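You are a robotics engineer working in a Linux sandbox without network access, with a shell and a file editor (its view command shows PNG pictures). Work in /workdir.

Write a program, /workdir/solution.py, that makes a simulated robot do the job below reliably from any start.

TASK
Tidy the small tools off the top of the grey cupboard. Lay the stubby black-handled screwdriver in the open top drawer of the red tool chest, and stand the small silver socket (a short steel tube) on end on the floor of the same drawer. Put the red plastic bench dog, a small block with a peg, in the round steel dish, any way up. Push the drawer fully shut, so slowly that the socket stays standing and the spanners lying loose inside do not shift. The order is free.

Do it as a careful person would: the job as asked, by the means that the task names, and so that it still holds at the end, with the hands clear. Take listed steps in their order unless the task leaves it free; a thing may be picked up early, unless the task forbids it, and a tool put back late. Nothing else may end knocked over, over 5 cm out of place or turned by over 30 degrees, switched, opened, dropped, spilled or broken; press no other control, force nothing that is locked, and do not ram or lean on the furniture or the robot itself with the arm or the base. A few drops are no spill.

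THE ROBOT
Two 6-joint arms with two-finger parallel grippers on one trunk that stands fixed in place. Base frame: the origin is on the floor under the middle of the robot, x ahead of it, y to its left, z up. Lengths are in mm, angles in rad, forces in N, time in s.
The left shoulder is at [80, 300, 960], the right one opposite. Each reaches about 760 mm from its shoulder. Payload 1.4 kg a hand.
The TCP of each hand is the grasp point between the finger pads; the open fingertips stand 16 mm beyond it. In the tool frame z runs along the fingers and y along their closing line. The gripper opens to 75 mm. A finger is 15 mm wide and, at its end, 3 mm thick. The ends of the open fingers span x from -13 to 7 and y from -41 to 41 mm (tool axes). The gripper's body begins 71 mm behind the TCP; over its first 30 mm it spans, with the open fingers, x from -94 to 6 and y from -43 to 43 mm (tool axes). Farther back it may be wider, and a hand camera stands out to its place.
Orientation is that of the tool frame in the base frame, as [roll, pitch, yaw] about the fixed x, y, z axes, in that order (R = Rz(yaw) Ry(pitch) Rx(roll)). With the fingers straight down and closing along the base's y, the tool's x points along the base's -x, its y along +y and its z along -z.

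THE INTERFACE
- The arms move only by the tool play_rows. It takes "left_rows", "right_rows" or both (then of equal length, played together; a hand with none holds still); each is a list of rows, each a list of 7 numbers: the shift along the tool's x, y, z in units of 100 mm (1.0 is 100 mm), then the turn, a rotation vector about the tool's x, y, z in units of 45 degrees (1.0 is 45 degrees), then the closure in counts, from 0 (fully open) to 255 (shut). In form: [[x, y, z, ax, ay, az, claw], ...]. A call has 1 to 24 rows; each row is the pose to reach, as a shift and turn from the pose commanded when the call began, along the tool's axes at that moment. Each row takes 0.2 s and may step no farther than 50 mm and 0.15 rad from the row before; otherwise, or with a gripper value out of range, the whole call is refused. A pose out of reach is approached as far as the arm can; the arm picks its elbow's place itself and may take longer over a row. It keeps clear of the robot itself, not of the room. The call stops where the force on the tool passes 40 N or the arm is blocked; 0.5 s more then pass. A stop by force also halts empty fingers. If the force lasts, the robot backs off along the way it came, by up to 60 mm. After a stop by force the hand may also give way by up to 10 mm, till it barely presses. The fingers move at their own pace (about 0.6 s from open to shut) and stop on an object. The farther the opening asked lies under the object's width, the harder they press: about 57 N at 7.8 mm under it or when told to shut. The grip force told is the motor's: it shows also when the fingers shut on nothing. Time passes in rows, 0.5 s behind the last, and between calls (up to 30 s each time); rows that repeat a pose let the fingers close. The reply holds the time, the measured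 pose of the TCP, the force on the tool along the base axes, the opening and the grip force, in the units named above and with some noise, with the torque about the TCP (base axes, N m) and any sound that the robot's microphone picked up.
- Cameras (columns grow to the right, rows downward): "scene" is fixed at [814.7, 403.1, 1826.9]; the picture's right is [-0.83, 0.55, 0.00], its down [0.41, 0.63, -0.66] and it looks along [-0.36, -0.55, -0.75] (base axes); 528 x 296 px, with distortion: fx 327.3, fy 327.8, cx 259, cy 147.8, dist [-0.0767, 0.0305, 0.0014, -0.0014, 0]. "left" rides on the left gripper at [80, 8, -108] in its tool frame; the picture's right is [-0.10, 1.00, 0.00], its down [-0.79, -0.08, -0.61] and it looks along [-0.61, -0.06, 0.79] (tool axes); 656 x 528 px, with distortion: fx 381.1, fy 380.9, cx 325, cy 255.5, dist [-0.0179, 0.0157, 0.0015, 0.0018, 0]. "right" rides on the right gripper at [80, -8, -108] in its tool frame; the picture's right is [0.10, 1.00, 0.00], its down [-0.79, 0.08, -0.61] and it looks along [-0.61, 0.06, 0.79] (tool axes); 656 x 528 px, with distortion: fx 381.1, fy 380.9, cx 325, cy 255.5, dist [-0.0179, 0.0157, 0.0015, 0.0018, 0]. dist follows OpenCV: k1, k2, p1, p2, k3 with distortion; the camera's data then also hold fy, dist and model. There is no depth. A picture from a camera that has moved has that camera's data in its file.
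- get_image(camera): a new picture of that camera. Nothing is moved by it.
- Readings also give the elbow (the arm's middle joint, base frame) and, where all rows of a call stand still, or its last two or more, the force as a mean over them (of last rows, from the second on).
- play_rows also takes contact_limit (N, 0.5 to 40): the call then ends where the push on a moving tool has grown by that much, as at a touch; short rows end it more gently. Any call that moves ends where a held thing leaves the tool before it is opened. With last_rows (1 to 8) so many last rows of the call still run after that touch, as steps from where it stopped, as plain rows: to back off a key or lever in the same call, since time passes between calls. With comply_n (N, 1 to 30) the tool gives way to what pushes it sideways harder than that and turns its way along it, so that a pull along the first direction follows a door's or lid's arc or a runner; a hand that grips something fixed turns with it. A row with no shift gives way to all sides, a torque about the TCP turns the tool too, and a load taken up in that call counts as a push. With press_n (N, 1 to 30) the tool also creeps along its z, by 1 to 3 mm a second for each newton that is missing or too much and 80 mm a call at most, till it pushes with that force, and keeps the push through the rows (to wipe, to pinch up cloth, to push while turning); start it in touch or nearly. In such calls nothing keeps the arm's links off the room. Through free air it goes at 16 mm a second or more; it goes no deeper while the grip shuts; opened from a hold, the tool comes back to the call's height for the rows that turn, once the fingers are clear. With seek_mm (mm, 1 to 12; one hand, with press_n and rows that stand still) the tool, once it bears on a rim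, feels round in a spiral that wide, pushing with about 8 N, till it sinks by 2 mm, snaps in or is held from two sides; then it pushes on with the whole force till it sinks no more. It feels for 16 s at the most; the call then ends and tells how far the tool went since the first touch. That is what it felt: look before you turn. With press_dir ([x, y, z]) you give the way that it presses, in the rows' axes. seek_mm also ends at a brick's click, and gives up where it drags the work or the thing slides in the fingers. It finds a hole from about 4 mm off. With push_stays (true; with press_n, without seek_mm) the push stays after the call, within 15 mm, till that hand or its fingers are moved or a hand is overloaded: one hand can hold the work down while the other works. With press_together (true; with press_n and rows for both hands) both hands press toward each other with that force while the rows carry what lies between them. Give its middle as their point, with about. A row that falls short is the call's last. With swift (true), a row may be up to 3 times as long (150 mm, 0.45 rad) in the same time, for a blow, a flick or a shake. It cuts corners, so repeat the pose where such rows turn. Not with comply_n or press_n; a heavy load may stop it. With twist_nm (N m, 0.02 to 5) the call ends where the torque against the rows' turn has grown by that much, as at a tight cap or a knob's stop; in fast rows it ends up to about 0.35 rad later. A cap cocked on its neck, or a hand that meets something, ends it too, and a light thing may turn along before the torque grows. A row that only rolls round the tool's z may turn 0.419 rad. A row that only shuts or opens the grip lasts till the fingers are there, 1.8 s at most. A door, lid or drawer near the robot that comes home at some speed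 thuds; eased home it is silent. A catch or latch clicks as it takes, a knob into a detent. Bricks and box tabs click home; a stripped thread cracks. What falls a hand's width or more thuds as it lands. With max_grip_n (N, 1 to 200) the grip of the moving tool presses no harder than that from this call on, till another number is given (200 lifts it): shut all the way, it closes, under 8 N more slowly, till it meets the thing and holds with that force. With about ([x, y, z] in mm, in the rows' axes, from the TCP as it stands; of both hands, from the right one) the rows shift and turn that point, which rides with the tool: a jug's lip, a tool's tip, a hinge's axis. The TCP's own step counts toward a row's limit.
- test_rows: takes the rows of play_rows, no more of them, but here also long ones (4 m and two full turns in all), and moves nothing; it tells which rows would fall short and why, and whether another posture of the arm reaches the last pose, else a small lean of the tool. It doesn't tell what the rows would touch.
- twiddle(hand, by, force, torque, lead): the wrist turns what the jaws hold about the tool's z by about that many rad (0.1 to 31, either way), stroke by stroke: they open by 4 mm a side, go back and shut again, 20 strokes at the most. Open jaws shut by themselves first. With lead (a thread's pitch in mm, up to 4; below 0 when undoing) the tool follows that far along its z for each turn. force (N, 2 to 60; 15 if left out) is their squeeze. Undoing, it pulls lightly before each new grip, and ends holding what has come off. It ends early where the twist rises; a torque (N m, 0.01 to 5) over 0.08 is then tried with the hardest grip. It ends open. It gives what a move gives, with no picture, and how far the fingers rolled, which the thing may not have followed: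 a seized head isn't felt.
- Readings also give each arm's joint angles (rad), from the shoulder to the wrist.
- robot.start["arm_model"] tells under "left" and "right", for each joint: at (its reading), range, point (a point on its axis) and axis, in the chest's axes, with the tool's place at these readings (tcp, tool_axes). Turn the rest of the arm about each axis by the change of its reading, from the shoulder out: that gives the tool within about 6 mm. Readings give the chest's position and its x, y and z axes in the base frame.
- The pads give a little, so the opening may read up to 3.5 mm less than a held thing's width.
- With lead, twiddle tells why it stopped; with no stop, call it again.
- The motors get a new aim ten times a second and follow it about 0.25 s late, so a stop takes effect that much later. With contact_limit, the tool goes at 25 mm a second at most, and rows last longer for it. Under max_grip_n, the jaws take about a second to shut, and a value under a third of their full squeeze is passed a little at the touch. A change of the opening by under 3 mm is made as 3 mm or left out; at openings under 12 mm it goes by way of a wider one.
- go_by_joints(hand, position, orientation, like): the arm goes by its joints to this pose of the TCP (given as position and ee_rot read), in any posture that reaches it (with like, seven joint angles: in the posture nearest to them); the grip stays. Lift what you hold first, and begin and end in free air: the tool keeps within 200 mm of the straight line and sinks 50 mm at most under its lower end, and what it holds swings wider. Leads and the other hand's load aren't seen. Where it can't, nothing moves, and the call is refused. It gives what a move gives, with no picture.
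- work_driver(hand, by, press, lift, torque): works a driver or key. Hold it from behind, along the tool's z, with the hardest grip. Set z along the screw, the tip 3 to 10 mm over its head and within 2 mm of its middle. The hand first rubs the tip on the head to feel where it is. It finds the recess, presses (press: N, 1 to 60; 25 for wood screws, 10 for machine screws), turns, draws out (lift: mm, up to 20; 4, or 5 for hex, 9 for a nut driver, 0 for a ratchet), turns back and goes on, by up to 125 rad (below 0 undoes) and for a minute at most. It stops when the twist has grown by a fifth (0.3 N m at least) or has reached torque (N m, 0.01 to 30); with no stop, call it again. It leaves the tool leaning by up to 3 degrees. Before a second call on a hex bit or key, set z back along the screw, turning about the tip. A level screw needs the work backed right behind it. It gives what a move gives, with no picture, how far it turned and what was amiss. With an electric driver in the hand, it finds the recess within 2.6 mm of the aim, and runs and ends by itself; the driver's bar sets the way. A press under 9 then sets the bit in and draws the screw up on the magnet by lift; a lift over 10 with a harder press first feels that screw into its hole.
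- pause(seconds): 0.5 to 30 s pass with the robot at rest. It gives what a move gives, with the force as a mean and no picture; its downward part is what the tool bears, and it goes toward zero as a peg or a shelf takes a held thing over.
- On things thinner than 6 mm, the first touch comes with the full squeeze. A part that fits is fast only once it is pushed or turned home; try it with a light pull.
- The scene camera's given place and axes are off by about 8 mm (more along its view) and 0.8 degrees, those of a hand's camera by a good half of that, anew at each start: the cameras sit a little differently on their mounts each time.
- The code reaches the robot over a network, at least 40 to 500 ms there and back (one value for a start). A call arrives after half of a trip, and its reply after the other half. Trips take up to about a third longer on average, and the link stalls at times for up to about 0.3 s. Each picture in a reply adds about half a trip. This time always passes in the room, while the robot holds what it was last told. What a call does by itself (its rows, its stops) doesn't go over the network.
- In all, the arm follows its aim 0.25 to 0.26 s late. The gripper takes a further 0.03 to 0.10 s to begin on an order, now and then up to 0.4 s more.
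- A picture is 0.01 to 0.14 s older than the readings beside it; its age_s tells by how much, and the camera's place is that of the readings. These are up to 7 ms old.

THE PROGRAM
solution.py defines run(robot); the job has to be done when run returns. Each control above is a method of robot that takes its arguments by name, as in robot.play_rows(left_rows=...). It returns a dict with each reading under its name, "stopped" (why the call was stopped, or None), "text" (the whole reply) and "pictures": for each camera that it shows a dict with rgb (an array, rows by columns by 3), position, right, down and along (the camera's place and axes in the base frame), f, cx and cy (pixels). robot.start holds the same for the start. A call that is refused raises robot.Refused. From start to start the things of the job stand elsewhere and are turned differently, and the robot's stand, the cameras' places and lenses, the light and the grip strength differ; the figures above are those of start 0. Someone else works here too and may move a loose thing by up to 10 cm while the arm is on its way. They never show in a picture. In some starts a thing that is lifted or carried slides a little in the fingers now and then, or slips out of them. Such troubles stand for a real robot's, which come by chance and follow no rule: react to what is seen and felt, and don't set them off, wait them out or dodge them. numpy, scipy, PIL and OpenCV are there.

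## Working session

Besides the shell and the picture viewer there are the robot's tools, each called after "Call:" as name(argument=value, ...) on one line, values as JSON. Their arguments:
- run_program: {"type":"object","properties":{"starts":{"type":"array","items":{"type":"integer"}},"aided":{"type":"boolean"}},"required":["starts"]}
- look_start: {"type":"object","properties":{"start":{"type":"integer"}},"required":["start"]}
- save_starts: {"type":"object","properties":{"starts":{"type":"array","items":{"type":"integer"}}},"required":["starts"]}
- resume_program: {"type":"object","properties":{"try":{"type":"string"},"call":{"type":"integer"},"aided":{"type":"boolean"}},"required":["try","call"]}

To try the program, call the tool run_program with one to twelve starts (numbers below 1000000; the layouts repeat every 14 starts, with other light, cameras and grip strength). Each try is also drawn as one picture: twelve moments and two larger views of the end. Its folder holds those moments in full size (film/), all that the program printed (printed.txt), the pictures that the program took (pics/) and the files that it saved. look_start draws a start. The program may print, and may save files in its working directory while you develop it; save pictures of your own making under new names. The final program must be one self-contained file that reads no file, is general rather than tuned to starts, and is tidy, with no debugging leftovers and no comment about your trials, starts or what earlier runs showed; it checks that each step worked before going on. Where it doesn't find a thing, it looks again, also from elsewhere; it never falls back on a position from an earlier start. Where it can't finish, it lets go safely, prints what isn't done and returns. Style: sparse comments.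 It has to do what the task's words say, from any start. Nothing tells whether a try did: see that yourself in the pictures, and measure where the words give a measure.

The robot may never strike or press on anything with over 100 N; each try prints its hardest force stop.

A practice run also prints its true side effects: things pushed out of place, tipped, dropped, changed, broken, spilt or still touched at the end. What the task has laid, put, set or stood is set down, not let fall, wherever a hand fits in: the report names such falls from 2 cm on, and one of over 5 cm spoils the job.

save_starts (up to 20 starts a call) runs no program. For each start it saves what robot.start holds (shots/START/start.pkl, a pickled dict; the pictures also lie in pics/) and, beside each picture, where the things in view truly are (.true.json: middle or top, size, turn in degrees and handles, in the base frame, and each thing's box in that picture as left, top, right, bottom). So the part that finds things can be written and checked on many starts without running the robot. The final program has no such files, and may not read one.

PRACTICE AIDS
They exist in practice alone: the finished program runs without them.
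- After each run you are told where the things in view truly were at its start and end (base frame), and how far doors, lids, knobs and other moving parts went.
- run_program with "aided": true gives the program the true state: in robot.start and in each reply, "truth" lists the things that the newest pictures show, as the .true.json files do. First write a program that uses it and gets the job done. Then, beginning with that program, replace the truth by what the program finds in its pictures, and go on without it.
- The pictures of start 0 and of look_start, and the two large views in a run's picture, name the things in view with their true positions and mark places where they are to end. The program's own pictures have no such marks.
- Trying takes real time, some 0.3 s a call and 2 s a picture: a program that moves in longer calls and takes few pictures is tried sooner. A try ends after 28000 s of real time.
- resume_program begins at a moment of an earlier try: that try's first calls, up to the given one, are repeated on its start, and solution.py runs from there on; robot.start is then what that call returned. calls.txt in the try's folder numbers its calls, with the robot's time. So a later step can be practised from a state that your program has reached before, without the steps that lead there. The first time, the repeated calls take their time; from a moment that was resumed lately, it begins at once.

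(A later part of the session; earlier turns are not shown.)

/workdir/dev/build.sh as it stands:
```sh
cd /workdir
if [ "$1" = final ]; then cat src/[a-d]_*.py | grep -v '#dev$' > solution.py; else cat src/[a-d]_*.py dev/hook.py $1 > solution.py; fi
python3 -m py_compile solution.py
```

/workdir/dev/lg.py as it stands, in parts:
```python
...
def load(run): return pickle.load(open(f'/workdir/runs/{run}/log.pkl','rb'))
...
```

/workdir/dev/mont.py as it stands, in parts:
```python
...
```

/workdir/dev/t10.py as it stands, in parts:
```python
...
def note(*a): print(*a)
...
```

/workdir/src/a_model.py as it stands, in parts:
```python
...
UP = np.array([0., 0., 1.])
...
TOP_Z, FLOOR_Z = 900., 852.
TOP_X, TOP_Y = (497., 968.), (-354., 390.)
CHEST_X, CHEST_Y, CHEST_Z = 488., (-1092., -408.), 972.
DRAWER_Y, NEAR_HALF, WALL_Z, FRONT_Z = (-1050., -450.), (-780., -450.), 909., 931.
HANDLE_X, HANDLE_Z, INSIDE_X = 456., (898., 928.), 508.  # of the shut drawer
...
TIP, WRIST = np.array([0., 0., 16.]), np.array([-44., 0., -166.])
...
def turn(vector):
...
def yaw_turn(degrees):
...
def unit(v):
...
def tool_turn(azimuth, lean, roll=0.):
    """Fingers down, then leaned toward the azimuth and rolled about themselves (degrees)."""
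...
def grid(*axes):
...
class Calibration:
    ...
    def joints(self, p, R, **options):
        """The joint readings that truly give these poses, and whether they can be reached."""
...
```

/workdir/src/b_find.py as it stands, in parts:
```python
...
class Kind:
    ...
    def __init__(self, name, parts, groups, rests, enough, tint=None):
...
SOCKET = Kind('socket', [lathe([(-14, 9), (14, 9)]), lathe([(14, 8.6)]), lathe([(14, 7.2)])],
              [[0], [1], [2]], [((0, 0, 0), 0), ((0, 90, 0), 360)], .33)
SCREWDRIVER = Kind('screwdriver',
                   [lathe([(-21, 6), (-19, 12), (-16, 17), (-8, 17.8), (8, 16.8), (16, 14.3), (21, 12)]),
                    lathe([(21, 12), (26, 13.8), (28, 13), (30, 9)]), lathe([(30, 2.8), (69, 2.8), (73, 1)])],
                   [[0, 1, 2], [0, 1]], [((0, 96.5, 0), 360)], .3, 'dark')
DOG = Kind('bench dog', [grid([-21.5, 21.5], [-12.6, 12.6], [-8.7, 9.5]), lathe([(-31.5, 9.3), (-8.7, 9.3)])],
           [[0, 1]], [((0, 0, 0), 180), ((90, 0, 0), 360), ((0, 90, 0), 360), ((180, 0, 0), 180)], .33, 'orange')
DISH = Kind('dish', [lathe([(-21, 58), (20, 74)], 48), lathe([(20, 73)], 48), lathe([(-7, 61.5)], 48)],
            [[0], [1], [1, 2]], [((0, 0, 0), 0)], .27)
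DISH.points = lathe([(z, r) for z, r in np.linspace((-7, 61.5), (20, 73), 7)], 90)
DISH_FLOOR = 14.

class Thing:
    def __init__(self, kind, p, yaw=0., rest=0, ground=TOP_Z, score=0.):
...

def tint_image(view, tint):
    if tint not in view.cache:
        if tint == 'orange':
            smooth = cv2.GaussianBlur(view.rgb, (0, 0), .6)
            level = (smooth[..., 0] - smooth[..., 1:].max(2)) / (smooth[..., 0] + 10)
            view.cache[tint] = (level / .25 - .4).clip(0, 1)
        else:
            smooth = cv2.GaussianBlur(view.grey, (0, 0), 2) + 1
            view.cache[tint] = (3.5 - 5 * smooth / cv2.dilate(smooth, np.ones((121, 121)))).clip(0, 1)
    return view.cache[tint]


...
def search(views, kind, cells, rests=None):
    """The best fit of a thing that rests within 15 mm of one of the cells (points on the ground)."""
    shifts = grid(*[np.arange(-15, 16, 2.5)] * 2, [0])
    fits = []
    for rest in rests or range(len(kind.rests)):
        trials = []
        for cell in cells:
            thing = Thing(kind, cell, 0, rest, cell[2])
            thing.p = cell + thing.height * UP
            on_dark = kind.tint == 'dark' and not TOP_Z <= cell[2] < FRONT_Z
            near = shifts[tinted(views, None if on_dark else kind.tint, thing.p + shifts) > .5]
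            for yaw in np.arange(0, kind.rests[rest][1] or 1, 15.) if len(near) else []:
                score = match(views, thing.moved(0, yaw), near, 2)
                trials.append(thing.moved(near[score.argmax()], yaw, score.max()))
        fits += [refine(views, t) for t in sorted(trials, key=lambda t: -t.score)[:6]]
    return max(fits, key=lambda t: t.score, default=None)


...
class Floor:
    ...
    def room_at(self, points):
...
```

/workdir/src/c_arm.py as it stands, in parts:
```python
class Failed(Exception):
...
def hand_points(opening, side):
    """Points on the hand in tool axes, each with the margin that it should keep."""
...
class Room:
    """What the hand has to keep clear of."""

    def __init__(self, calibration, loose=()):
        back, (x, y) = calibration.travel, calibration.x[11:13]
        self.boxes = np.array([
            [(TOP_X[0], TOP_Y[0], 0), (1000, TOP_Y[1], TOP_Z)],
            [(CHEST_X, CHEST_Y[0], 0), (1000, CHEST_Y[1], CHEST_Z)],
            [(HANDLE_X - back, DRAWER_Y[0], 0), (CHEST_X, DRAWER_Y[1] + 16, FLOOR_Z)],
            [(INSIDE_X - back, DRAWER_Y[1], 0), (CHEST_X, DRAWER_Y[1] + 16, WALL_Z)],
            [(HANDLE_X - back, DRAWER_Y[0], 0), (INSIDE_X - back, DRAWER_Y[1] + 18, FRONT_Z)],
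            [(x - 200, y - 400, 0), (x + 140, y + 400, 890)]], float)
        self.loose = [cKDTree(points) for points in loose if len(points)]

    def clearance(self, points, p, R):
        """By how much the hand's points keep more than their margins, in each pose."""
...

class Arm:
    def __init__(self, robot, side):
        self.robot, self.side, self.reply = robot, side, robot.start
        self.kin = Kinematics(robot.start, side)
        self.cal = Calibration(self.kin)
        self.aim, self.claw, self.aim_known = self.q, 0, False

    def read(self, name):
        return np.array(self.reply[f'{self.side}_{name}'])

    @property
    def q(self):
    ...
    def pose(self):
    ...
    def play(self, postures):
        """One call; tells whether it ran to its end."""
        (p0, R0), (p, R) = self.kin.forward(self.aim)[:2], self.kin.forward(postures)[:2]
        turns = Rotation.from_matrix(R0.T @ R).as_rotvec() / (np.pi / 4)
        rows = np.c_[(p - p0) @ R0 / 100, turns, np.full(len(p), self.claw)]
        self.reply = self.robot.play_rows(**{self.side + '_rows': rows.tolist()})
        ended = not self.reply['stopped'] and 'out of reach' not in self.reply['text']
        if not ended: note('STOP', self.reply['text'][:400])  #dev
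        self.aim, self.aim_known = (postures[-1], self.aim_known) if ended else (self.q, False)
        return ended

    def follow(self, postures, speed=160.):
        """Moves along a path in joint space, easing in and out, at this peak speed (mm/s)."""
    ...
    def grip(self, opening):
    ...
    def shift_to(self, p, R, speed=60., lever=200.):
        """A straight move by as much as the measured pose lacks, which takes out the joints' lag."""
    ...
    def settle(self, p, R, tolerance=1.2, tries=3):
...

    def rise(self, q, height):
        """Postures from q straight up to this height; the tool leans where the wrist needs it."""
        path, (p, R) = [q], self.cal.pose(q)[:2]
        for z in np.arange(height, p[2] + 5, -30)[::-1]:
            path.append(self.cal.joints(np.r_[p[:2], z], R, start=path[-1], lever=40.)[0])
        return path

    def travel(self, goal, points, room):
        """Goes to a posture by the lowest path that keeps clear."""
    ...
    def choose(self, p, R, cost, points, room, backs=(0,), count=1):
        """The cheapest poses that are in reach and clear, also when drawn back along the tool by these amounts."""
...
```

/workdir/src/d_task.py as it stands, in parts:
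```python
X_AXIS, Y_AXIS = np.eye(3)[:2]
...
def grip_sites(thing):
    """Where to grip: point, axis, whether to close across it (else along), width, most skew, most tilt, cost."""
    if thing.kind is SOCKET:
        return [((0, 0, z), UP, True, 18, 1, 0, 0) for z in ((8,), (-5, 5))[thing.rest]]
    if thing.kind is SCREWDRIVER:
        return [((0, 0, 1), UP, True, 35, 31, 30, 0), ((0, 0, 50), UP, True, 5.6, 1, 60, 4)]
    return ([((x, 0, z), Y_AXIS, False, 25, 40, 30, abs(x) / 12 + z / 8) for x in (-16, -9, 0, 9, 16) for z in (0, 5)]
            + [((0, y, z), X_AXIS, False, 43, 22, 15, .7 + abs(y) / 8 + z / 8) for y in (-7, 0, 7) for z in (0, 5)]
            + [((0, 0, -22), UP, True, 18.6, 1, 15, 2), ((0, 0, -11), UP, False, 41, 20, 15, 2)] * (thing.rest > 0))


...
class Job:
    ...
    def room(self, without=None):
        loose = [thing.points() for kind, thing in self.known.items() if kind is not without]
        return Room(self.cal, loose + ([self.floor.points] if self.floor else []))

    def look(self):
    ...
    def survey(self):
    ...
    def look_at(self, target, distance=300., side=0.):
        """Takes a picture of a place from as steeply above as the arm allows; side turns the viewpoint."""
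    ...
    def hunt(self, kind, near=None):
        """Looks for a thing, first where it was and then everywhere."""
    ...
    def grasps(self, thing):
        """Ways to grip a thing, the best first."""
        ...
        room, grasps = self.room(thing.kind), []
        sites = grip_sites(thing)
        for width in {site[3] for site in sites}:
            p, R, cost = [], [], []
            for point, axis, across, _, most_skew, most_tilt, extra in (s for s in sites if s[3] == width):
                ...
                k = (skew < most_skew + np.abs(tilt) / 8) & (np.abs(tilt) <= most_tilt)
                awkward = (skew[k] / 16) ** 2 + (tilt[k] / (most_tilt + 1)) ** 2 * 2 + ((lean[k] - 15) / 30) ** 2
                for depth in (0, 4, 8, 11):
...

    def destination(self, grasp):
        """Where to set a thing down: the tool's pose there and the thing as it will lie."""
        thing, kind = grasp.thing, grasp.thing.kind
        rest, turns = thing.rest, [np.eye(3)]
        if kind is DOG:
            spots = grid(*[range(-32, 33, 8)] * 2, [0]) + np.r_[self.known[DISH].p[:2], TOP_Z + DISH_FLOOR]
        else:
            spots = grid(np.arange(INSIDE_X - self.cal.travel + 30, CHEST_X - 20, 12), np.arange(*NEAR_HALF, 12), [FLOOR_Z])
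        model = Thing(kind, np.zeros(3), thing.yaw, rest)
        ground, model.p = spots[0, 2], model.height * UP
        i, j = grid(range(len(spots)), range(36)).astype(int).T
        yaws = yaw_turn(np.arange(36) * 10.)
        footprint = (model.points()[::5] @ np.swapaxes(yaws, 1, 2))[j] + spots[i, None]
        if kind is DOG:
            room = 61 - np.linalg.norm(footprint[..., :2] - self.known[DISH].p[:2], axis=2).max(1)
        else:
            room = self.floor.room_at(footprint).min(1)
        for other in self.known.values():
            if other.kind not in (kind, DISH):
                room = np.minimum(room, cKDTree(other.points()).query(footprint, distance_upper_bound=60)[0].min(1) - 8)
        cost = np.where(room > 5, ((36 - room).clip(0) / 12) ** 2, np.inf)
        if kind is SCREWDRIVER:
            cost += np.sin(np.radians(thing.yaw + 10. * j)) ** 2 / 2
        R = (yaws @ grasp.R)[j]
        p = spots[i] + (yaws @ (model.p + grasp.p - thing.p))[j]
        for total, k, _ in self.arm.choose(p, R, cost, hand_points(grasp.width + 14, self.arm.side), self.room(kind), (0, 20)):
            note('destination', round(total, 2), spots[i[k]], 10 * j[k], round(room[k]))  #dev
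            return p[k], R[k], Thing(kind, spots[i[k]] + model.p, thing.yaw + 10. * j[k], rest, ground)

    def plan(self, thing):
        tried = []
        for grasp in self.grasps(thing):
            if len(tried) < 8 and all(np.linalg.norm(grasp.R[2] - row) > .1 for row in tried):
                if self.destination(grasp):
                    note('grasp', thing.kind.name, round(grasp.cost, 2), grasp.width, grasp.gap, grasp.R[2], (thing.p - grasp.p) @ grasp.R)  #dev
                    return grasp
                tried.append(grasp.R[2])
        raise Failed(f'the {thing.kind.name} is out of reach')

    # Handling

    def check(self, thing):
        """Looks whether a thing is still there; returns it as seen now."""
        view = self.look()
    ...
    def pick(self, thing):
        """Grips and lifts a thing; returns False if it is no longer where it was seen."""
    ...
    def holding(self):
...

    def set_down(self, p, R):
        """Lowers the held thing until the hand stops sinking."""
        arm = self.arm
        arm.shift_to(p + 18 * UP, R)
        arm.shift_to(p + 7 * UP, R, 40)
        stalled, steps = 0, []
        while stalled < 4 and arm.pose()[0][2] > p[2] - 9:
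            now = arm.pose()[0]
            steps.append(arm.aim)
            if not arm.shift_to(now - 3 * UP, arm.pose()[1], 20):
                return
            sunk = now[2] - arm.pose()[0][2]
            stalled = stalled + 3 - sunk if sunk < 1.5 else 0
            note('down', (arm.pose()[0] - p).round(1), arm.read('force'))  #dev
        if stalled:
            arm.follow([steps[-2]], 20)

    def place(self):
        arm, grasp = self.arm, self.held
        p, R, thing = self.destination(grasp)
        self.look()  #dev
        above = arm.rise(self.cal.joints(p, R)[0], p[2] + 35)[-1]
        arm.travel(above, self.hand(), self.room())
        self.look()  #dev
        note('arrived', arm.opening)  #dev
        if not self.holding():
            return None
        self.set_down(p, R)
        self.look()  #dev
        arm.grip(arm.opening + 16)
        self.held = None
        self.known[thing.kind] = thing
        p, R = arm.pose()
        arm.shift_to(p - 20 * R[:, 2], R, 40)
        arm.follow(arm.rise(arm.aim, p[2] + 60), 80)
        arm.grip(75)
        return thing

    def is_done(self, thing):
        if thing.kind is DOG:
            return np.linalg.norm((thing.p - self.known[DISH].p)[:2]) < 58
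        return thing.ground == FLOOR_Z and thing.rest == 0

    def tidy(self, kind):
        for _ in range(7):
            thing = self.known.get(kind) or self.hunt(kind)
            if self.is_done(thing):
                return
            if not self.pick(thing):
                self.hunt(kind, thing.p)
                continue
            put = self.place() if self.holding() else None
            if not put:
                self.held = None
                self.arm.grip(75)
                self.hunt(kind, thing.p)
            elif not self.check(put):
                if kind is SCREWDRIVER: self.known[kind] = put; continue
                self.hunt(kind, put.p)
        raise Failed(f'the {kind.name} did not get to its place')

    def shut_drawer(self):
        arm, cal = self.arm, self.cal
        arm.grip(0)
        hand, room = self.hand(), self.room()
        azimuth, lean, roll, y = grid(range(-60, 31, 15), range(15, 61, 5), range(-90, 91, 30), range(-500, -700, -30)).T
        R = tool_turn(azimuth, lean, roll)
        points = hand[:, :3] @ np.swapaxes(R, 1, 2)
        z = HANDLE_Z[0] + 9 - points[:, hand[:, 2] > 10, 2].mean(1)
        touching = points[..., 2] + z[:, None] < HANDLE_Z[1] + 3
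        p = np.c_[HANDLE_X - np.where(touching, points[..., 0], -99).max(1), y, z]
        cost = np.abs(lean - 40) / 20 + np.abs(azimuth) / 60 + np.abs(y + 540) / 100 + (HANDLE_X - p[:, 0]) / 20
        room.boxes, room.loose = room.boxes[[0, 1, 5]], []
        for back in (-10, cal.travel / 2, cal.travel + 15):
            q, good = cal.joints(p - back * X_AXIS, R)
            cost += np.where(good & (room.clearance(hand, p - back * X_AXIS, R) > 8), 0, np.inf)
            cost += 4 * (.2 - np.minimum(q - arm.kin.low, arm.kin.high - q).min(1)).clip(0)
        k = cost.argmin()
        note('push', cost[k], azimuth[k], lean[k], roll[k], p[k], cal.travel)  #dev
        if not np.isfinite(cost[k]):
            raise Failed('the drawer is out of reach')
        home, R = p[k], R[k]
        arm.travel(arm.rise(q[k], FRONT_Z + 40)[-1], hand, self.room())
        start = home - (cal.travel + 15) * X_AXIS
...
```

```bash
cd /workdir; python3 - <<'E'
f='src/d_task.py'; s=open(f).read()
def rep(a,b):
    global s
    assert a in s, a
    s=s.replace(a,b)
def between(a,b,new):
    global s
    i=s.index(a); j=s.index(b,i) if b else len(s); s=s[:i]+new+s[j:]
rep("Y_AXIS, False, 25, 40","Y_AXIS, False, 27, 40")
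rep("""        return Room(self.cal, loose + ([self.floor.points] if self.floor else []))""",
"""        left = self.known[DISH].p[1] + 110 if DISH in self.known else 120
        return Room(self.cal, loose + ([self.floor.points] if self.floor else []), left)""")
rep("""        sites = grip_sites(thing)
""","""        sites = grip_sites(thing)
        best_lean, span = (52, 8) if thing.kind is SOCKET and thing.rest else (15, 30)
""")
rep("((lean[k] - 15) / 30) ** 2","((lean[k] - best_lean) / span) ** 2")
between("    def destination(","    # Handling",'''    def destination(self, grasp):
        """Where to set a thing down: the cost, the tool's pose there and the thing as it will lie."""
        thing, kind = grasp.thing, grasp.thing.kind
        if kind is DOG:
            spots = grid(*[range(-32, 33, 8)] * 2, [0]) + np.r_[self.known[DISH].p[:2], TOP_Z + DISH_FLOOR]
            rest, tips = thing.rest, {0: 0, -12: .5, 12: .5, -24: 1.5, 24: 1.5}
        else:
            spots = grid(np.arange(INSIDE_X - self.cal.travel + 30, CHEST_X - 20, 12), np.arange(*NEAR_HALF, 12), [FLOOR_Z])
            rest, tips = 0, {sign * (90 - less): less / 4 for sign in (-1, 1) for less in (0, 6, 12)} if thing.rest else {0: 0}
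        i, j = grid(range(len(spots)), range(36)).astype(int).T
        others = [cKDTree(other.points()) for other in self.known.values() if other.kind not in (kind, DISH)]
        p, R, cost = [], [], []
        for tip, extra in tips.items():
            turns = yaw_turn(np.arange(36) * 10.) @ turn(np.radians(tip) * unit(grasp.R[:, 1] * [1, 1, 0]))
            shape = (thing.points() - thing.p) @ np.swapaxes(turns, 1, 2)
            footprint = shape[j, ::5] + spots[i, None] - shape[..., 2].min() * UP
            if kind is DOG:
                room = 61 - np.linalg.norm(footprint[..., :2] - self.known[DISH].p[:2], axis=2).max(1)
            else:
                room = self.floor.room_at(footprint).min(1)
            for tree in others:
                k = room > 5
                room[k] = np.minimum(room[k], tree.query(footprint[k], distance_upper_bound=60)[0].min(1) - 8)
            rolling = np.sin(np.radians(thing.yaw + 10. * j)) ** 2 / 2 * (kind is SCREWDRIVER)
            cost.append(np.where(room > 5, ((36 - room).clip(0) / 12) ** 2 + extra + rolling, np.inf))
            p.append(spots[i] + (turns @ (grasp.p - thing.p))[j] - shape[..., 2].min() * UP)
            R.append((turns @ grasp.R)[j])
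        p, R, cost = map(np.concatenate, (p, R, cost))
        for total, k, _ in self.arm.choose(p, R, cost, hand_points(grasp.width + 14, self.arm.side), self.room(kind), (0, 20)):
            spot, yaw = spots[i[k % len(i)]], thing.yaw + 10. * j[k % len(i)]
            note('destination', round(total, 2), spot, round(yaw), list(tips)[k // len(i)], R[k][2])  #dev
            return total, p[k], R[k], resting(kind, spot, yaw, rest)
        return np.inf, None, None, None

    def plan(self, thing):
        """The best grasp from which the thing can also be set down."""
        tried, best = [], (np.inf, None)
        for grasp in self.grasps(thing):
            if len(tried) == 8 or grasp.cost + 1 > best[0]:
                break
            if all(np.linalg.norm(grasp.R[2] - slope) > .1 for slope in tried):
                best = min(best, (grasp.cost + self.destination(grasp)[0], grasp), key=lambda pair: pair[0])
                tried.append(grasp.R[2])
        if not best[1]:
            raise Failed(f'the {thing.kind.name} is out of reach')
        grasp = best[1]; note('grasp', thing.kind.name, round(grasp.cost, 2), grasp.width, grasp.gap, grasp.R[2], (thing.p - grasp.p) @ grasp.R)  #dev
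        return best[1]

''')
between("    def place(self):","    def is_done",'''    def place(self):
        """Carries the held thing to its place and sets it down; returns it, or None if it was lost on the way."""
        arm, grasp = self.arm, self.held
        for _ in range(3):
            _, p, R, thing = self.destination(grasp)
            if not thing:
                raise Failed(f'there is no place for the {grasp.thing.kind.name}')
            self.look()  #dev
            arm.travel(arm.rise(self.cal.joints(p, R)[0], p[2] + 35)[-1], self.hand(), self.room())
            self.look()  #dev
            note('arrived', arm.opening)  #dev
            if not self.holding():
                return None
            if thing.kind is not DOG:
                break
            dish = self.known[DISH]
            now = self.check(dish) or self.hunt(DISH, dish.p)
            if np.linalg.norm((now.p - dish.p)[:2]) < 8:
                break
        return thing if self.set_down(p, R) else None

    def let_go(self):
        arm = self.arm
        arm.grip(arm.opening + 16)
        self.held = None
        p, R = arm.pose()
        arm.shift_to(p - 20 * R[:, 2], R, 40)
        arm.follow(arm.rise(arm.aim, p[2] + 60), 80)
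        arm.grip(75)

''')
between("    def set_down(","    def place(",'''    def set_down(self, p, R):
        """Lowers the held thing until the hand stops sinking, and lets go; tells whether it was still held."""
        arm = self.arm
        arm.shift_to(p + 18 * UP, R)
        arm.shift_to(p + 8 * UP, R, 40)
        stalled, aims = 0, []
        while self.holding() and stalled < 4 and arm.pose()[0][2] > p[2] - 14:
            now, turned = arm.pose()
            aims.append(arm.aim)
            if not arm.shift_to(now - 3 * UP, turned, 20):
                break
            sunk = now[2] - arm.pose()[0][2]
            stalled = stalled + 3 - sunk if sunk < 1.5 else 0
            note('down', (arm.pose()[0] - p).round(1), arm.read('force'))  #dev
        if stalled >= 4:
            arm.follow([aims[-2]], 20)
        self.look()  #dev
        if not self.holding():
            return False
        self.let_go()
        return True

''')
between("    def tidy(",None,'''    def tidy(self, kind):
        for _ in range(7):
            thing = self.known.get(kind) or self.hunt(kind)
            if self.is_done(thing):
                return
            if kind is DOG and DISH not in self.known:
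                self.hunt(DISH)
            if not self.pick(thing):
                self.hunt(kind, thing.p)
                continue
            put = self.place() if self.holding() else None
            if not put:
                self.held = None
                self.arm.grip(75)
                self.hunt(kind, self.arm.pose()[0])
                continue
            self.known[kind] = put
            if not self.check(put):
                if kind is SCREWDRIVER: self.known[kind] = put; continue
                self.hunt(kind, put.p)
        raise Failed(f'the {kind.name} did not get to its place')

    def pushing_pose(self):
        """The pose of the shut fingers on the shut drawer's handle in which the arm is stiffest."""
        arm, cal, hand, room = self.arm, self.cal, self.hand(), self.room()
        azimuth, lean, roll, y = grid(range(-60, 31, 10), range(30, 91, 10), range(-90, 91, 45), range(-480, -700, -20)).T
        R = tool_turn(azimuth, lean, roll)
        points = hand[:, :3] @ np.swapaxes(R, 1, 2)
        z = np.mean(HANDLE_Z) - points[:, hand[:, 2] > 15, 2].mean(1)
        p = np.c_[HANDLE_X - points[..., 0].max(1), y, z]
        cost = np.where(points[:, hand[:, 2] > 15, 0].max(1) < points[..., 0].max(1), np.inf, 0)
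        room.boxes, room.loose = room.boxes[:3], []
        for back, weight in ((0, 3), (cal.travel / 2, 1), (cal.travel + 20, 1)):
            q, good = cal.joints(p - back * X_AXIS, R)
            cost += np.where(good & (room.clearance(hand, p - back * X_AXIS, R) > 8), 0, np.inf)
            cost += weight * arm.give(q, X_AXIS)[1] + 30 * (.3 - np.minimum(q - arm.kin.low, arm.kin.high - q).min(1)).clip(0)
        k = cost.argmin()
        note('push', cost[k], azimuth[k], lean[k], roll[k], p[k], cal.travel, q[k])  #dev
        if not np.isfinite(cost[k]):
            raise Failed('the drawer is out of reach')
        return p[k], R[k]

    def push_drawer(self, most):
        """Pushes the drawer till it stands still under the most force."""
        arm, cal = self.arm, self.cal
        arm.grip(0)
        home, R = self.pushing_pose()
        start = home - (cal.travel + 20) * X_AXIS
        arm.travel(arm.rise(cal.joints(start, R)[0], start[2] + 40)[-1], self.hand(), self.room())
        arm.shift_to(start + 12 * UP, R)
        arm.settle(start, R, 2)
        force, left = 0., home[0] - arm.pose()[0][0]
        for _ in range(60):
            step = np.clip(left - 25, 6, 30)
            q = cal.joints(home - (left - step) * X_AXIS, R, start=arm.q)[0]
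            bend, give = arm.give(q, X_AXIS)
            if not arm.follow([q + force * bend], 30 if step > 6 else 12):
                break
            before, left = left, home[0] - arm.pose()[0][0]
            force = max(0, force + (step - before + left) / give)
            note('push', (arm.pose()[0] - home).round(1), arm.read('force'), round(force, 1))  #dev
            if force > most or left < -15:
                break
        arm.follow([arm.q], 40)
        arm.follow([cal.joints(home - (left + 30) * X_AXIS, R, start=arm.q)[0]], 80)
        arm.follow(arm.rise(arm.aim, 1020))
        arm.grip(75)

    def shut_drawer(self):
        self.push_drawer(30)
        self.cal.x[14] = self.cal.prior[14] = 0
        self.look_at(np.array([HANDLE_X, -600, FRONT_Z]), 250)
        self.look_at(np.array([HANDLE_X, -480, FRONT_Z]), 250)


def run(robot):
    job = Job(robot)
    try:
        job.survey()
        for kind in (SCREWDRIVER, DOG, SOCKET):
            job.tidy(kind)
        job.shut_drawer()
    except Failed as reason:
        print('Not done:', reason)
''')
open(f,'w').write(s)
f='src/c_arm.py'; s=open(f).read()
between("    def __init__(self, calibration, loose=()):","        self.loose =",'''    def __init__(self, calibration, loose, left):
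        back, (x, y) = calibration.travel, calibration.x[11:13]
        self.boxes = np.array([
            [(TOP_X[0], TOP_Y[0], 0), (1000, TOP_Y[1], TOP_Z)],
            [(CHEST_X, CHEST_Y[0], 0), (1000, CHEST_Y[1], CHEST_Z)],
            [(x - 200, y - 400, 0), (x + 140, y + 400, 890)],  # the robot's trunk
            [(HANDLE_X - back, DRAWER_Y[0], 0), (CHEST_X, DRAWER_Y[1] + 16, FLOOR_Z)],
            [(INSIDE_X - back, DRAWER_Y[1], 0), (CHEST_X, DRAWER_Y[1] + 16, WALL_Z)],
            [(HANDLE_X - back, DRAWER_Y[0], 0), (INSIDE_X - back, DRAWER_Y[1] + 18, FRONT_Z)],
            [(545, left, 0), (1000, 400, 1050)],  # tall things beside and behind the dish
            [(765, -40, 0), (1000, 400, 1125)]], float)
''')
rep("""    def rise(self, q, height):""","""    def give(self, q, direction):
        \"\"\"How far the joints (rad) and the fingertips (mm) yield for each newton that they push with.\"\"\"
        p, R, points, axes = self.cal.pose(q)
        levers = np.cross(axes, (p + R @ TIP)[..., None, :] - points) @ direction
        return levers / self.STIFFNESS, (levers ** 2 / self.STIFFNESS).sum(-1)

    def rise(self, q, height):""")
rep("""class Arm:
""","""class Arm:
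    STIFFNESS = 1000 * np.array([80, 80, 80, 10, 10, 10])  # N mm / rad

""")
open(f,'w').write(s)
f='src/b_find.py'; s=open(f).read()
rep("""def tint_image(""","""def resting(kind, spot, yaw, rest):
    thing = Thing(kind, spot, yaw, rest, spot[2])
    thing.p = spot + thing.height * UP
    return thing


def tint_image(""")
rep("""            thing = Thing(kind, cell, 0, rest, cell[2])
            thing.p = cell + thing.height * UP
""","""            thing = resting(kind, cell, 0, rest)
""")
rep("DISH_FLOOR = 14.","DISH_FLOOR = 15.")
open(f,'w').write(s)
E
sh dev/build.sh; cat > /tmp/a.py <<'E'
exec(open('/workdir/dev/t10.py').read().split('for th in')[0])
job.arm.reply=dict(job.arm.reply,right_opening=0)
for d in ((0,0),(50,-50),(-50,50),(50,50),(-50,-50)):
    job.cal.x[11:13]=d; t=time.time(); p,R=job.pushing_pose(); print(job.arm.give(job.cal.joints(p,R)[0],X_AXIS),time.time()-t)
job.cal.x[11:13]=0
for th in [Thing(SOCKET,np.array([560,-200,909.]),y,1) for y in (0,45,100)]+[Thing(DOG,np.array([704,-25,912.6]),30,1)]:
    t=time.time()
    try: job.plan(th)
    except Failed as e: print(e)
    print(round(time.time()-t,1))
E
python3 /tmp/a.py
```

```text
push 6.425254789455667 0.0 70.0 90.0 [ 440.21 -480.    918.47] 250.0 [-1.77  0.24  2.34  1.06  0.4  -0.54]
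(array([ 0.  , -0.  , -0.  , -0.01,  0.  ,  0.  ]), np.float64(1.4966831377366794)) 3.161807060241699
push 6.162239289013412 -10.0 70.0 90.0 [ 439.36 -560.    918.47] 250.0 [-2.    0.33  2.23  1.17  0.43 -0.64]
(array([ 0.  , -0.  , -0.  , -0.01, -0.  ,  0.  ]), np.float64(1.3444142922834779)) 2.774956226348877
push 7.388626146324122 -10.0 70.0 90.0 [ 439.36 -480.    918.47] 250.0 [-1.58  0.07  2.54  0.11  0.39  0.46]
(array([ 0.  , -0.  , -0.  , -0.01, -0.  ,  0.  ]), np.float64(1.721165576146558)) 2.8801605701446533
push 6.449340376450412 -10.0 70.0 90.0 [ 439.36 -480.    918.47] 250.0 [-1.96  0.37  2.17  1.14  0.41 -0.58]
(array([ 0.  , -0.  , -0.  , -0.01, -0.  ,  0.  ]), np.float64(1.3792793283618563)) 2.735002040863037
push 7.005169560629795 -10.0 70.0 90.0 [ 439.36 -540.    918.47] 250.0 [-1.58 -0.08  2.69  0.11  0.38  0.45]
(array([ 0.  , -0.  , -0.  , -0.01, -0.  ,  0.  ]), np.float64(1.6865533110448334)) 2.9885342121124268
destination 2.43 [ 372. -516.  852.] 250 84 [ 0.54  0.   -0.84]
destination 1.27 [ 300. -552.  852.] 20 90 [ 0.54  0.   -0.84]
destination 3.71 [ 372. -504.  852.] 250 78 [ 0.54  0.   -0.84]
grasp socket 4.3 18 48 [-0.84  0.   -0.54] [2.72 0.   6.81]
14.1
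destination 2.44 [ 300. -564.  852.] 385 84 [ 0.54  0.   -0.84]
destination 1.26 [ 360. -504.  852.] 255 90 [ 0.54  0.   -0.84]
destination 3.73 [ 384. -528.  852.] 245 78 [ 0.54  0.   -0.84]
grasp socket 4.7 18 48 [-0.84  0.   -0.54] [2.72 0.   6.81]
13.9
the socket is out of reach
0.1
the bench dog is out of reach
0.8
```

```bash
cd /workdir; cat > /tmp/a.py <<'E'
exec(open('/workdir/dev/t10.py').read().split('for th in')[0])
cal=job.cal
for az in (100,280):
  for lean in (0,15,30,45,54):
    R=tool_turn(az,lean); p=np.array([560,-200,915.]); q,g=cal.joints(p,R); print(az,lean,q,g,job.room().clearance(hand_points(48,'right'),p,R))
th=Thing(SOCKET,np.array([560,-200,909.]),100,1)
print(th.R@UP, len(job.grasps(th)))
th=Thing(DOG,np.array([704,-25,912.6]),30,1)
print(th.R, len(job.grasps(th)))
for az in (30,0,15,45):
  for lean in (45,50,54,60):
    R=tool_turn(az,lean); p=th.p+th.R@[0,0,-11]-11*R[:,2]; q,g=cal.joints(p-45*R[:,2],R); print(az,lean,q,g,cal.joints(p,R)[1],job.room().clearance(hand_points(70,'right'),p,R))
E
python3 /tmp/a.py
```

```text
100 0 [ 0.29  1.16  0.36  1.51  1.59 -1.43] False -2.0
100 15 [ 0.2   1.02  0.55  1.51  1.31 -1.54] False -3.124769092061779
100 30 [ 0.11  1.25  0.36  1.51  1.05 -1.65] False -3.1763828675410473
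100 45 [ 0.06  1.18  0.36  1.51  0.82 -1.56] False -2.0579028803031
100 54 [-0.01  1.04  0.67  1.51  0.64 -1.75] False -1.0638292665781819
280 0 [0.11 1.16 0.36 1.51 1.55 1.48] False -2.0
280 15 [0.2  1.01 0.57 1.51 1.83 1.59] False -3.124769092061779
280 30 [0.29 1.25 0.36 1.51 2.09 1.7 ] False -3.1763828675410473
280 45 [0.36 1.24 0.36 1.51 2.34 1.82] False -2.0579028803031
280 54 [0.4  1.03 0.69 1.51 2.49 1.78] False -1.0638292665781819
[-0.17  0.98  0.  ] 0
[[ 0.87 -0.    0.5 ]
 [ 0.5   0.   -0.87]
 [ 0.    1.    0.  ]] 0
30 45 [ 0.4   1.08  0.36  0.9   1.48 -0.09] False False -7.422615110396951
30 50 [ 0.39  1.11  0.47  0.7   1.47 -0.08] True False -7.112699825261021
30 54 [ 0.39  0.95  0.83  0.43  1.46 -0.08] True False -7.65441219188216
30 60 [ 0.39  0.84  1.12  0.14  1.45 -0.07] True True -14.002540378443769
0 45 [0.51 1.09 0.36 0.91 1.91 0.36] False False -7.080997119912633
0 50 [0.52 1.1  0.36 0.88 1.96 0.36] False False -8.045177959092795
0 54 [0.53 1.13 0.46 0.68 1.99 0.33] True False -6.988045854540594
0 60 [0.55 0.95 0.91 0.31 2.04 0.3 ] True True -14.002540378443769
15 45 [0.45 1.08 0.36 0.9  1.71 0.13] False False -7.084057695498135
15 50 [0.46 1.14 0.41 0.73 1.72 0.13] True False -7.747019998157259
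15 54 [0.46 0.96 0.81 0.44 1.73 0.12] True False -6.8411209164458695
15 60 [0.47 0.85 1.1  0.15 1.75 0.11] True True -14.002540378443769
45 45 [ 0.34  1.09  0.36  0.91  1.27 -0.31] False False -7.224152762806811
45 50 [ 0.33  1.11  0.36  0.88  1.23 -0.31] False False -8.399177747529054
45 54 [ 0.32  1.07  0.59  0.59  1.2  -0.29] True False -9.218644540016069
45 60 [ 0.31  0.92  0.97  0.26  1.16 -0.25] True True -14.002540378443769
```

Call:
run_program(starts=[6], aided=true)

```text
start 6: the program ran to its end; ended at 286 s after 142 calls; force stops 1, the hardest at 40 N; side effects: none; picture: runs/010_start6/film.png
truly, at the start (base frame, mm): thirteen millimetre socket middle [582.0, -147.0, 914.0], turned 15.0 degrees; top tool chest drawer inside top [459.0, -700.0, 852.0], turned -90.0 degrees; stubby screwdriver middle [646.0, -163.0, 916.0], turned 83.0 degrees; bench dog middle [756.0, -67.0, 920.0], turned -156.0 degrees; steel parts dish middle [659.0, 75.0, 921.0], turned 93.0 degrees; top tool chest drawer middle [369.0, -700.0, 872.0], slid to 250.0 (shut 0.0, open 375.0); ten millimetre spanner middle [329.0, -499.0, 855.0], turned -5.0 degrees; measuring jug middle [688.0, 290.0, 972.0], turned -120.0 degrees; twelve millimetre spanner middle [409.0, -650.0, 856.0], turned -179.0 degrees; left cupboard door middle [507.0, 245.0, 470.0], turned to 0.0 degrees (shut 0.0, open 105.0); fourteen millimetre spanner middle [409.0, -735.0, 856.0], turned -180.0 degrees; motor oil bottle middle [828.0, 350.0, 1011.0], turned -90.0 degrees
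truly, at the end (base frame, mm): steel parts dish middle [659.0, 75.0, 921.0], turned 93.0 degrees; top tool chest drawer middle [619.0, -700.0, 872.0], slid to -0.0 (shut 0.0, open 375.0); shop towel middle [677.0, -551.0, 961.0], its own corners [[814.0, -396.0, 961.0], [533.0, -413.0, 961.0], [545.0, -697.0, 962.0], [826.0, -680.0, 961.0]], 100% lying open; measuring jug middle [688.0, 290.0, 972.0], turned -120.0 degrees; left cupboard door middle [507.0, 245.0, 470.0], turned to 0.0 degrees (shut 0.0, open 105.0); second tool chest drawer middle [619.0, -700.0, 779.0], slid to 0.0 (shut 0.0, open 375.0); motor oil bottle middle [828.0, 350.0, 1011.0], turned -90.0 degrees
truly, parts that move: top tool chest drawer slides from 0 (shut) to 375 (open) mm: 250 at the start, 0 to 250 on the way, -0 at the end; left cupboard door turns from 0 (shut) to 105 (open) degrees: 0 at the start, 0 to 0 on the way, 0 at the end; bottom right parts cabinet drawer slides from 0 (shut) to 125 (open) mm: 0 at the start, 0 to 0 on the way, 0 at the end; second tool chest drawer slides from 0 (shut) to 375 (open) mm: 0 at the start, 0 to 0 on the way, 0 at the end; bottom third parts cabinet drawer slides from 0 (shut) to 125 (open) mm: 0 at the start, 0 to 0 on the way, 0 at the end; bottom second parts cabinet drawer slides from 0 (shut) to 125 (open) mm: 0 at the start, 0 to 0 on the way, 0 at the end; third right parts cabinet drawer slides from 0 (shut) to 125 (open) mm: 0 at the start, 0 to 0 on the way, 0 at the end; third third parts cabinet drawer slides from 0 (shut) to 125 (open) mm: 0 at the start, 0 to 0 on the way, 0 at the end
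```

```bash
cd /workdir; cat runs/010_start6/notes.txt | cut -c1-130 | grep -v -e travel -e down -e lifted
```

```text
[12 17s cpu4] located [  0.32 130.33 231.28 529.15] [  0.09   0.15  -0.05  -1.48   0.34   0.91   0.4   -0.37   0.04  -0.01  -0.54 
[16 26s cpu7] found dish 0.48 [653.2  19.3 923.9] yaw 0 rest 0 err [-5.9 -5.7  2.9] tilt 0
[16 26s cpu7] found bench dog 0.63 [ 752.6 -118.7  932.2] yaw 24 rest 0 err [-3.4 -1.7  1.2] tilt 0
[16 26s cpu14] found screwdriver 0.64 [ 640.6 -238.7  916.5] yaw 82 rest 0 err [-1.8 -0.6 -2.4] tilt 0
[16 26s cpu15] found socket 0.65 [ 581.1 -197.7  914. ] yaw 0 rest 0 err [-0.9 -0.7 -0. ] tilt 0
[16 26s cpu23] destination 0.37 [ 444.09 -600.    852.  ] 372 0 [-0.66 -0.13 -0.74]
[16 26s cpu23] grasp screwdriver 5.06 35 65 [-0.66 -0.13 -0.74] [ 0.66 -0.27 10.3 ]
[19 51s cpu23] found screwdriver 0.55 [ 643.2 -234.7  916.1] yaw 83 rest 0 err [ 0.3  3.4 -2.8] tilt 0
[19 51s cpu23] miss [-8.97 -2.1  45.5 ]
[26 62s cpu24] found screwdriver 0.48 [ 640.2 -231.   914.3] yaw 83 rest 0 err [-2.7  7.1 -4.6] tilt 0
[26 62s cpu24] miss [0.81 0.63 3.01]
[27 64s cpu24] gripped 34.0
[28 66s cpu24] destination 0.62 [ 444.08 -600.    852.  ] 373 0 [-0.67 -0.13 -0.74]
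[32 75s cpu25] arrived 33.4
[43 91s cpu25] found screwdriver 0.03 [ 436.5 -607.   867.8] yaw 376 rest 0 err [-41.2  31.    3. ] tilt 154
[43 91s cpu26] found screwdriver 0.30 [ 476.5 -644.1  870.1] yaw 33 rest 0 err [-4.2  0.7  5.2] tilt 154
[43 91s cpu36] destination 4.47 [637.15  11.34 915.  ] 34 12 [-0.68 -0.37 -0.63]
[43 91s cpu36] destination 0.52 [661.15  19.34 915.  ] 24 0 [-0.86 -0.26 -0.44]
[43 91s cpu36] grasp bench dog 9.45 27 57 [-0.86 -0.26 -0.44] [-1.76 -2.71 24.45]
[46 111s cpu37] found bench dog 0.58 [ 757.6 -116.3  928.6] yaw 25 rest 0 err [ 1.6  0.7 -2.4] tilt 0
[46 111s cpu37] miss [ 9.35  0.76 56.27]
[53 121s cpu37] found bench dog 0.60 [ 756.7 -111.6  931.8] yaw 23 rest 0 err [0.7 5.4 0.8] tilt 0
[53 121s cpu37] miss [-5.46  1.85  3.17]
[57 127s cpu37] gripped 26.9
[58 128s cpu37] destination 1.07 [661.15  19.34 915.  ] 23 0 [-0.86 -0.26 -0.43]
[61 132s cpu38] arrived 26.9
[62 132s cpu38] found dish -0.02 [657.6  21.5 923.2] yaw 0 rest 0 err [-1.4 -3.5  2.2] tilt 0
[62 132s cpu38] found dish 0.25 [646.2  16.5 918.7] yaw 0 rest 0 err [-12.9  -8.5  -2.3] tilt 0
[64 136s cpu39] found dish 0.36 [655.8  22.3 918.3] yaw 0 rest 0 err [-3.1 -2.7 -2.7] tilt 0
[80 162s cpu39] found bench dog 0.29 [663.6  19.8 946.2] yaw 23 rest 0 err [3.6 4.8 0.1] tilt 0
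[80 162s cpu40] found bench dog 0.34 [678.1  31.5 927.2] yaw 37 rest 1 err [11.5 25.3 -7.8] tilt 0
[80 162s cpu41] destination 0.12 [ 371.78 -636.    852.  ] 300 0 [-0.41  0.   -0.91]
[80 162s cpu41] grasp socket 0.23 18 48 [-0.41  0.   -0.91] [3.25 0.   7.31]
[82 169s cpu41] found socket 0.53 [ 579.6 -202.6  911.2] yaw 0 rest 0 err [-2.4 -5.6 -2.8] tilt 0
[82 169s cpu41] miss [-0.51 -1.97 39.6 ]
[88 177s cpu42] found socket 0.51 [ 582.2 -201.6  910.4] yaw 0 rest 0 err [ 0.2 -4.6 -3.6] tilt 0
[88 177s cpu42] miss [-2.87  0.18  0.96]
[89 179s cpu42] gripped 17.2
[90 181s cpu43] destination 0.18 [ 371.8 -636.   852. ] 300 0 [-0.4  -0.   -0.92]
[94 191s cpu43] arrived 17.2
[108 210s cpu43] found socket 0.51 [ 374.5 -638.   866. ] yaw 300 rest 0 err [ 0.5 -2.   0. ] tilt 0
[109 212s cpu46] push 6.546272412930268 0.0 70.0 90.0 [ 440.21 -520.    918.47] 250.14902112984862 [-1.75  0.2   2.41  1.    0.39 
[112 223s cpu47] STOP time: 223.2
left_position: [396.4, 299.9, 884.5]
left_ee_rot: [3.133, -0.002, 3.133]
left_force: [-0.1, -0.1, 0.0]
left_torque: [-0.01, -0.03, -0.02]
left_opening: 75.0
left_grasp_force: 0.1
left_joint angles: [0.005, 0.468, 0.0, 1.628, 1.047, 1.58, -0.003]
left_elbow: [198.9, 299.1, 1195.9]
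right_position: [178.2, -467.8, 957.4]
right_ee_rot: [1.927, -0.011, 1.585]
right_force: [-0.2, -1.1, 1.7]

[113 224s cpu47] STOP time: 224.2
left_position: [396.4, 299.9, 884.5]
left_ee_rot: [3.133, -0.002, 3.133]
left_force: [0.2, 0.2, 0.6]
left_torque: [0.02, 0.05, 0.0]
left_opening: 75.0
left_grasp_force: 0.1
left_joint angles: [0.005, 0.468, 0.0, 1.628, 1.047, 1.58, -0.003]
left_elbow: [198.9, 299.1, 1195.9]
right_position: [178.2, -467.8, 957.4]
right_ee_rot: [1.927, -0.011, 1.585]
right_force: [0.8, 0.1, 2.3]
right_to
[114 228s cpu47] push [-241.7   -3.9    1.4] [-4.7 -2.2  2. ] 1.2
[115 230s cpu47] push [-213.5   -3.6   -1. ] [-5.1 -3.7 -1. ] 3.9
[116 233s cpu47] push [-183.8   -3.3   -1.7] [-5.1 -3.3 -2.1] 4.3
[117 235s cpu47] push [-154.3   -3.    -1.9] [-5.8 -1.6  1. ] 5.1
[118 238s cpu47] push [-126.    -2.9   -2.7] [-5.9  0.4 -1. ] 7.0
[119 241s cpu47] push [-97.1  -2.9  -2.8] [-7.2  0.7 -0.2] 8.0
[120 243s cpu47] push [-67.5  -3.3  -3.2] [-7.8  0.9 -0.6] 8.4
[121 246s cpu47] push [-37.1  -3.1  -3.1] [-6.1  1.7 -1.8] 8.1
[122 248s cpu47] push [-25.3  -3.   -3.3] [-7.3  1.2  0.6] 8.3
[123 250s cpu47] push [-19.2  -2.6  -2.4] [-7.2  3.2  0.8] 8.2
[124 252s cpu47] TEXT heard: click
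[124 252s cpu47] push [-3.5 -4.3 15.4] [-2.5  1.3  0.8] 1.7
[125 254s cpu47] push [-1.5 -4.6 14.6] [-12.4   1.8   5.5] 4.3
[126 256s cpu47] push [-0.9 -4.6 14.7] [-16.4   2.3   4. ] 7.8
[127 259s cpu47] push [-0.7 -4.7 14.7] [-21.4   2.7   5.8] 11.5
[128 261s cpu47] push [-0.5 -4.5 15.1] [-24.2   2.6   4.6] 15.1
[129 263s cpu47] push [-0.3 -4.7 15.1] [-27.2   0.    4.3] 18.8
[130 266s cpu47] push [ 0.1 -3.9 14.6] [-30.3   0.1   3.1] 22.4
[131 268s cpu47] push [ 0.6 -4.3 15.2] [-34.1   2.1   4.4] 25.9
[132 269s cpu47] STOP time: 269.4
left_position: [396.5, 299.9, 884.5]
left_ee_rot: [3.133, -0.002, 3.133]
left_force: [0.3, 0.1, -0.2]
left_torque: [-0.01, 0.01, -0.01]
left_opening: 75.0
left_grasp_force: 0.1
left_joint angles: [0.005, 0.468, 0.0, 1.628, 1.047, 1.58, -0.003]
left_elbow: [198.9, 299.1, 1195.9]
right_position: [444.0, -464.7, 921.5]
right_ee_rot: [1.895, -0.021, 1.62]
right_force: [-1.1, -0.8, 0.1]
rig
[142 286s cpu47] end
```

```bash
cd /workdir; sed -i "s/note('STOP', self.reply\['text'\]\[:400\])/note('STOP', self.reply['stopped'], [l[:250] for l in self.reply['text'].split('\\\\n') if not l.startswith(('left', 'right_', 'right j', 'chest', 'time'))])/" src/c_arm.py; grep -n STOP src/c_arm.py; python3 - <<'E'
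import sys; sys.path.insert(0,'dev')
from lg import *
L=load('010_start6')
for d in L:
    if d.get('n') in (112,113,124,132): print(d['n'],d['stopped'],[l for l in d['text'].split('\n') if not l.startswith(('left','right_','right j','chest','time'))], [k for k in d if not k.startswith(('left','right'))] if d['n']==124 else '')
for d in L:
    for t in d.get('truth',[]):
        if 'screwd' in t['name'] and 26<d['n']<110 and d['tag']=='get_image': print(d['n'],t['centre'],t['yaw'],t['tilt'],t.get('foot_top_z'))
E
grep down runs/010_start6/notes.txt | head -12; cd runs/010_start6; ls pics/*.png | tr '\n' ' '
```

```text
89:        if not ended: note('STOP', self.reply['stopped'], [l[:250] for l in self.reply['text'].split('\n') if not l.startswith(('left', 'right_', 'right j', 'chest', 'time'))])  #dev
112 None ["right hand out of reach, approached as far as the arm can: row 1 (row 1: the arm would meet the robot's body; short by 4.0 mm and 0.0 rad)"] 
113 None ["right hand out of reach, approached as far as the arm can: row 2 (row 2: the arm would meet the robot's body; short by 5.0 mm and 0.0 rad)"] 
124 None ['heard: click'] ['stopped', 'text', 'time', 'chest position', 'chest axes', 'heard', 'truth', 'pictures', 'tag', 'kw', 'n']
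132 stopped in row 5 (right hand): the force on the tool passed its limit at 40 N (the readings are from after the stop); the commanded pose is now the measured one ['stops so far: 1, the hardest at 40 N', 'stopped in row 5 (right hand): the force on the tool passed its limit at 40 N (the readings are from after the stop); the commanded pose is now the measured one'] 
29 [655.0, -160.0, 918.0] 67.0 1 [901.0, 935.0]
32 [481.0, -557.0, 975.0] -1.0 19 [944.0, 1007.0]
38 [445.0, -540.0, 896.0] 7.0 57 [847.0, 945.0]
43 [502.0, -581.0, 862.0] 37.0 154 [829.0, 894.0]
46 [502.0, -581.0, 862.0] 37.0 154 [829.0, 894.0]
53 [502.0, -581.0, 862.0] 37.0 154 [829.0, 894.0]
59 [502.0, -581.0, 862.0] 37.0 154 [829.0, 894.0]
61 [502.0, -581.0, 862.0] 37.0 154 [829.0, 894.0]
62 [502.0, -581.0, 862.0] 37.0 154 [829.0, 894.0]
64 [502.0, -581.0, 862.0] 37.0 154 [829.0, 894.0]
75 [502.0, -581.0, 862.0] 37.0 154 [829.0, 894.0]
80 [502.0, -581.0, 862.0] 37.0 154 [829.0, 894.0]
82 [502.0, -581.0, 862.0] 37.0 154 [829.0, 894.0]
88 [502.0, -581.0, 862.0] 37.0 154 [829.0, 894.0]
91 [502.0, -581.0, 862.0] 37.0 154 [829.0, 894.0]
94 [502.0, -581.0, 862.0] 37.0 154 [829.0, 894.0]
103 [502.0, -581.0, 862.0] 37.0 154 [829.0, 894.0]
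108 [502.0, -581.0, 862.0] 37.0 154 [829.0, 894.0]
[35 81s cpu25] down [-10.5   5.7  -6.1] [-2.4  0.8  3.7]
[36 82s cpu25] down [-10.1   5.4  -5.9] [-3.7  0.6  7.1]
[67 145s cpu39] down [0.2 1.2 8.5] [-1.1 -0.9  1.2]
[68 146s cpu39] down [0.1 1.  3.6] [-0.4 -0.2  0.7]
[69 147s cpu39] down [0.4 1.2 1.1] [-0.5  0.   2. ]
[70 148s cpu39] down [-0.2  0.7 -2.4] [0.8 0.  1.3]
[71 150s cpu39] down [-0.6  0.1 -6.8] [6.8 4.  1.4]
[72 151s cpu39] down [ 0.6 -0.4 -7.7] [ 0.4  0.3 -0.1]
[73 152s cpu39] down [ 0.3  1.  -8.2] [1.6 1.1 1.2]
[97 196s cpu43] down [-0.9 -0.2  4.5] [-0.1 -0.9  1.7]
[98 197s cpu43] down [ 0.2 -0.   2.7] [0.9 0.3 1.8]
[99 199s cpu43] down [ 0.8 -0.6 -0. ] [ 0.5 -0.7  1.6]
pics/000_left.png pics/000_right.png pics/000_scene.png pics/005_right.png pics/007_right.png pics/009_right.png pics/012_right.png pics/014_right.png pics/017_right.png pics/019_right.png pics/023_right.png pics/032_right.png pics/036_right.png pics/040_right.png pics/048_right.png pics/054_right.png pics/058_right.png pics/067_right.png pics/074_right.png pics/076_right.png pics/077_right.png pics/080_right.png pics/093_right.png pics/099_right.png pics/102_right.png pics/108_right.png pics/112_right.png pics/116_right.png pics/126_right.png pics/131_right.png pics/168_right.png pics/171_right.png 
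```

```bash
cd /workdir/runs/010_start6; python3 ../../dev/mont.py 4 .6 $PWD/found026_scre.jpg $PWD/pics/036_right.png $PWD/pics/040_right.png $PWD/pics/048_right.png $PWD/found043_scre.jpg $PWD/found062_dish.jpg $PWD/found080_benc.jpg $PWD/pics/168_right.png
```

```text
(no output)
```

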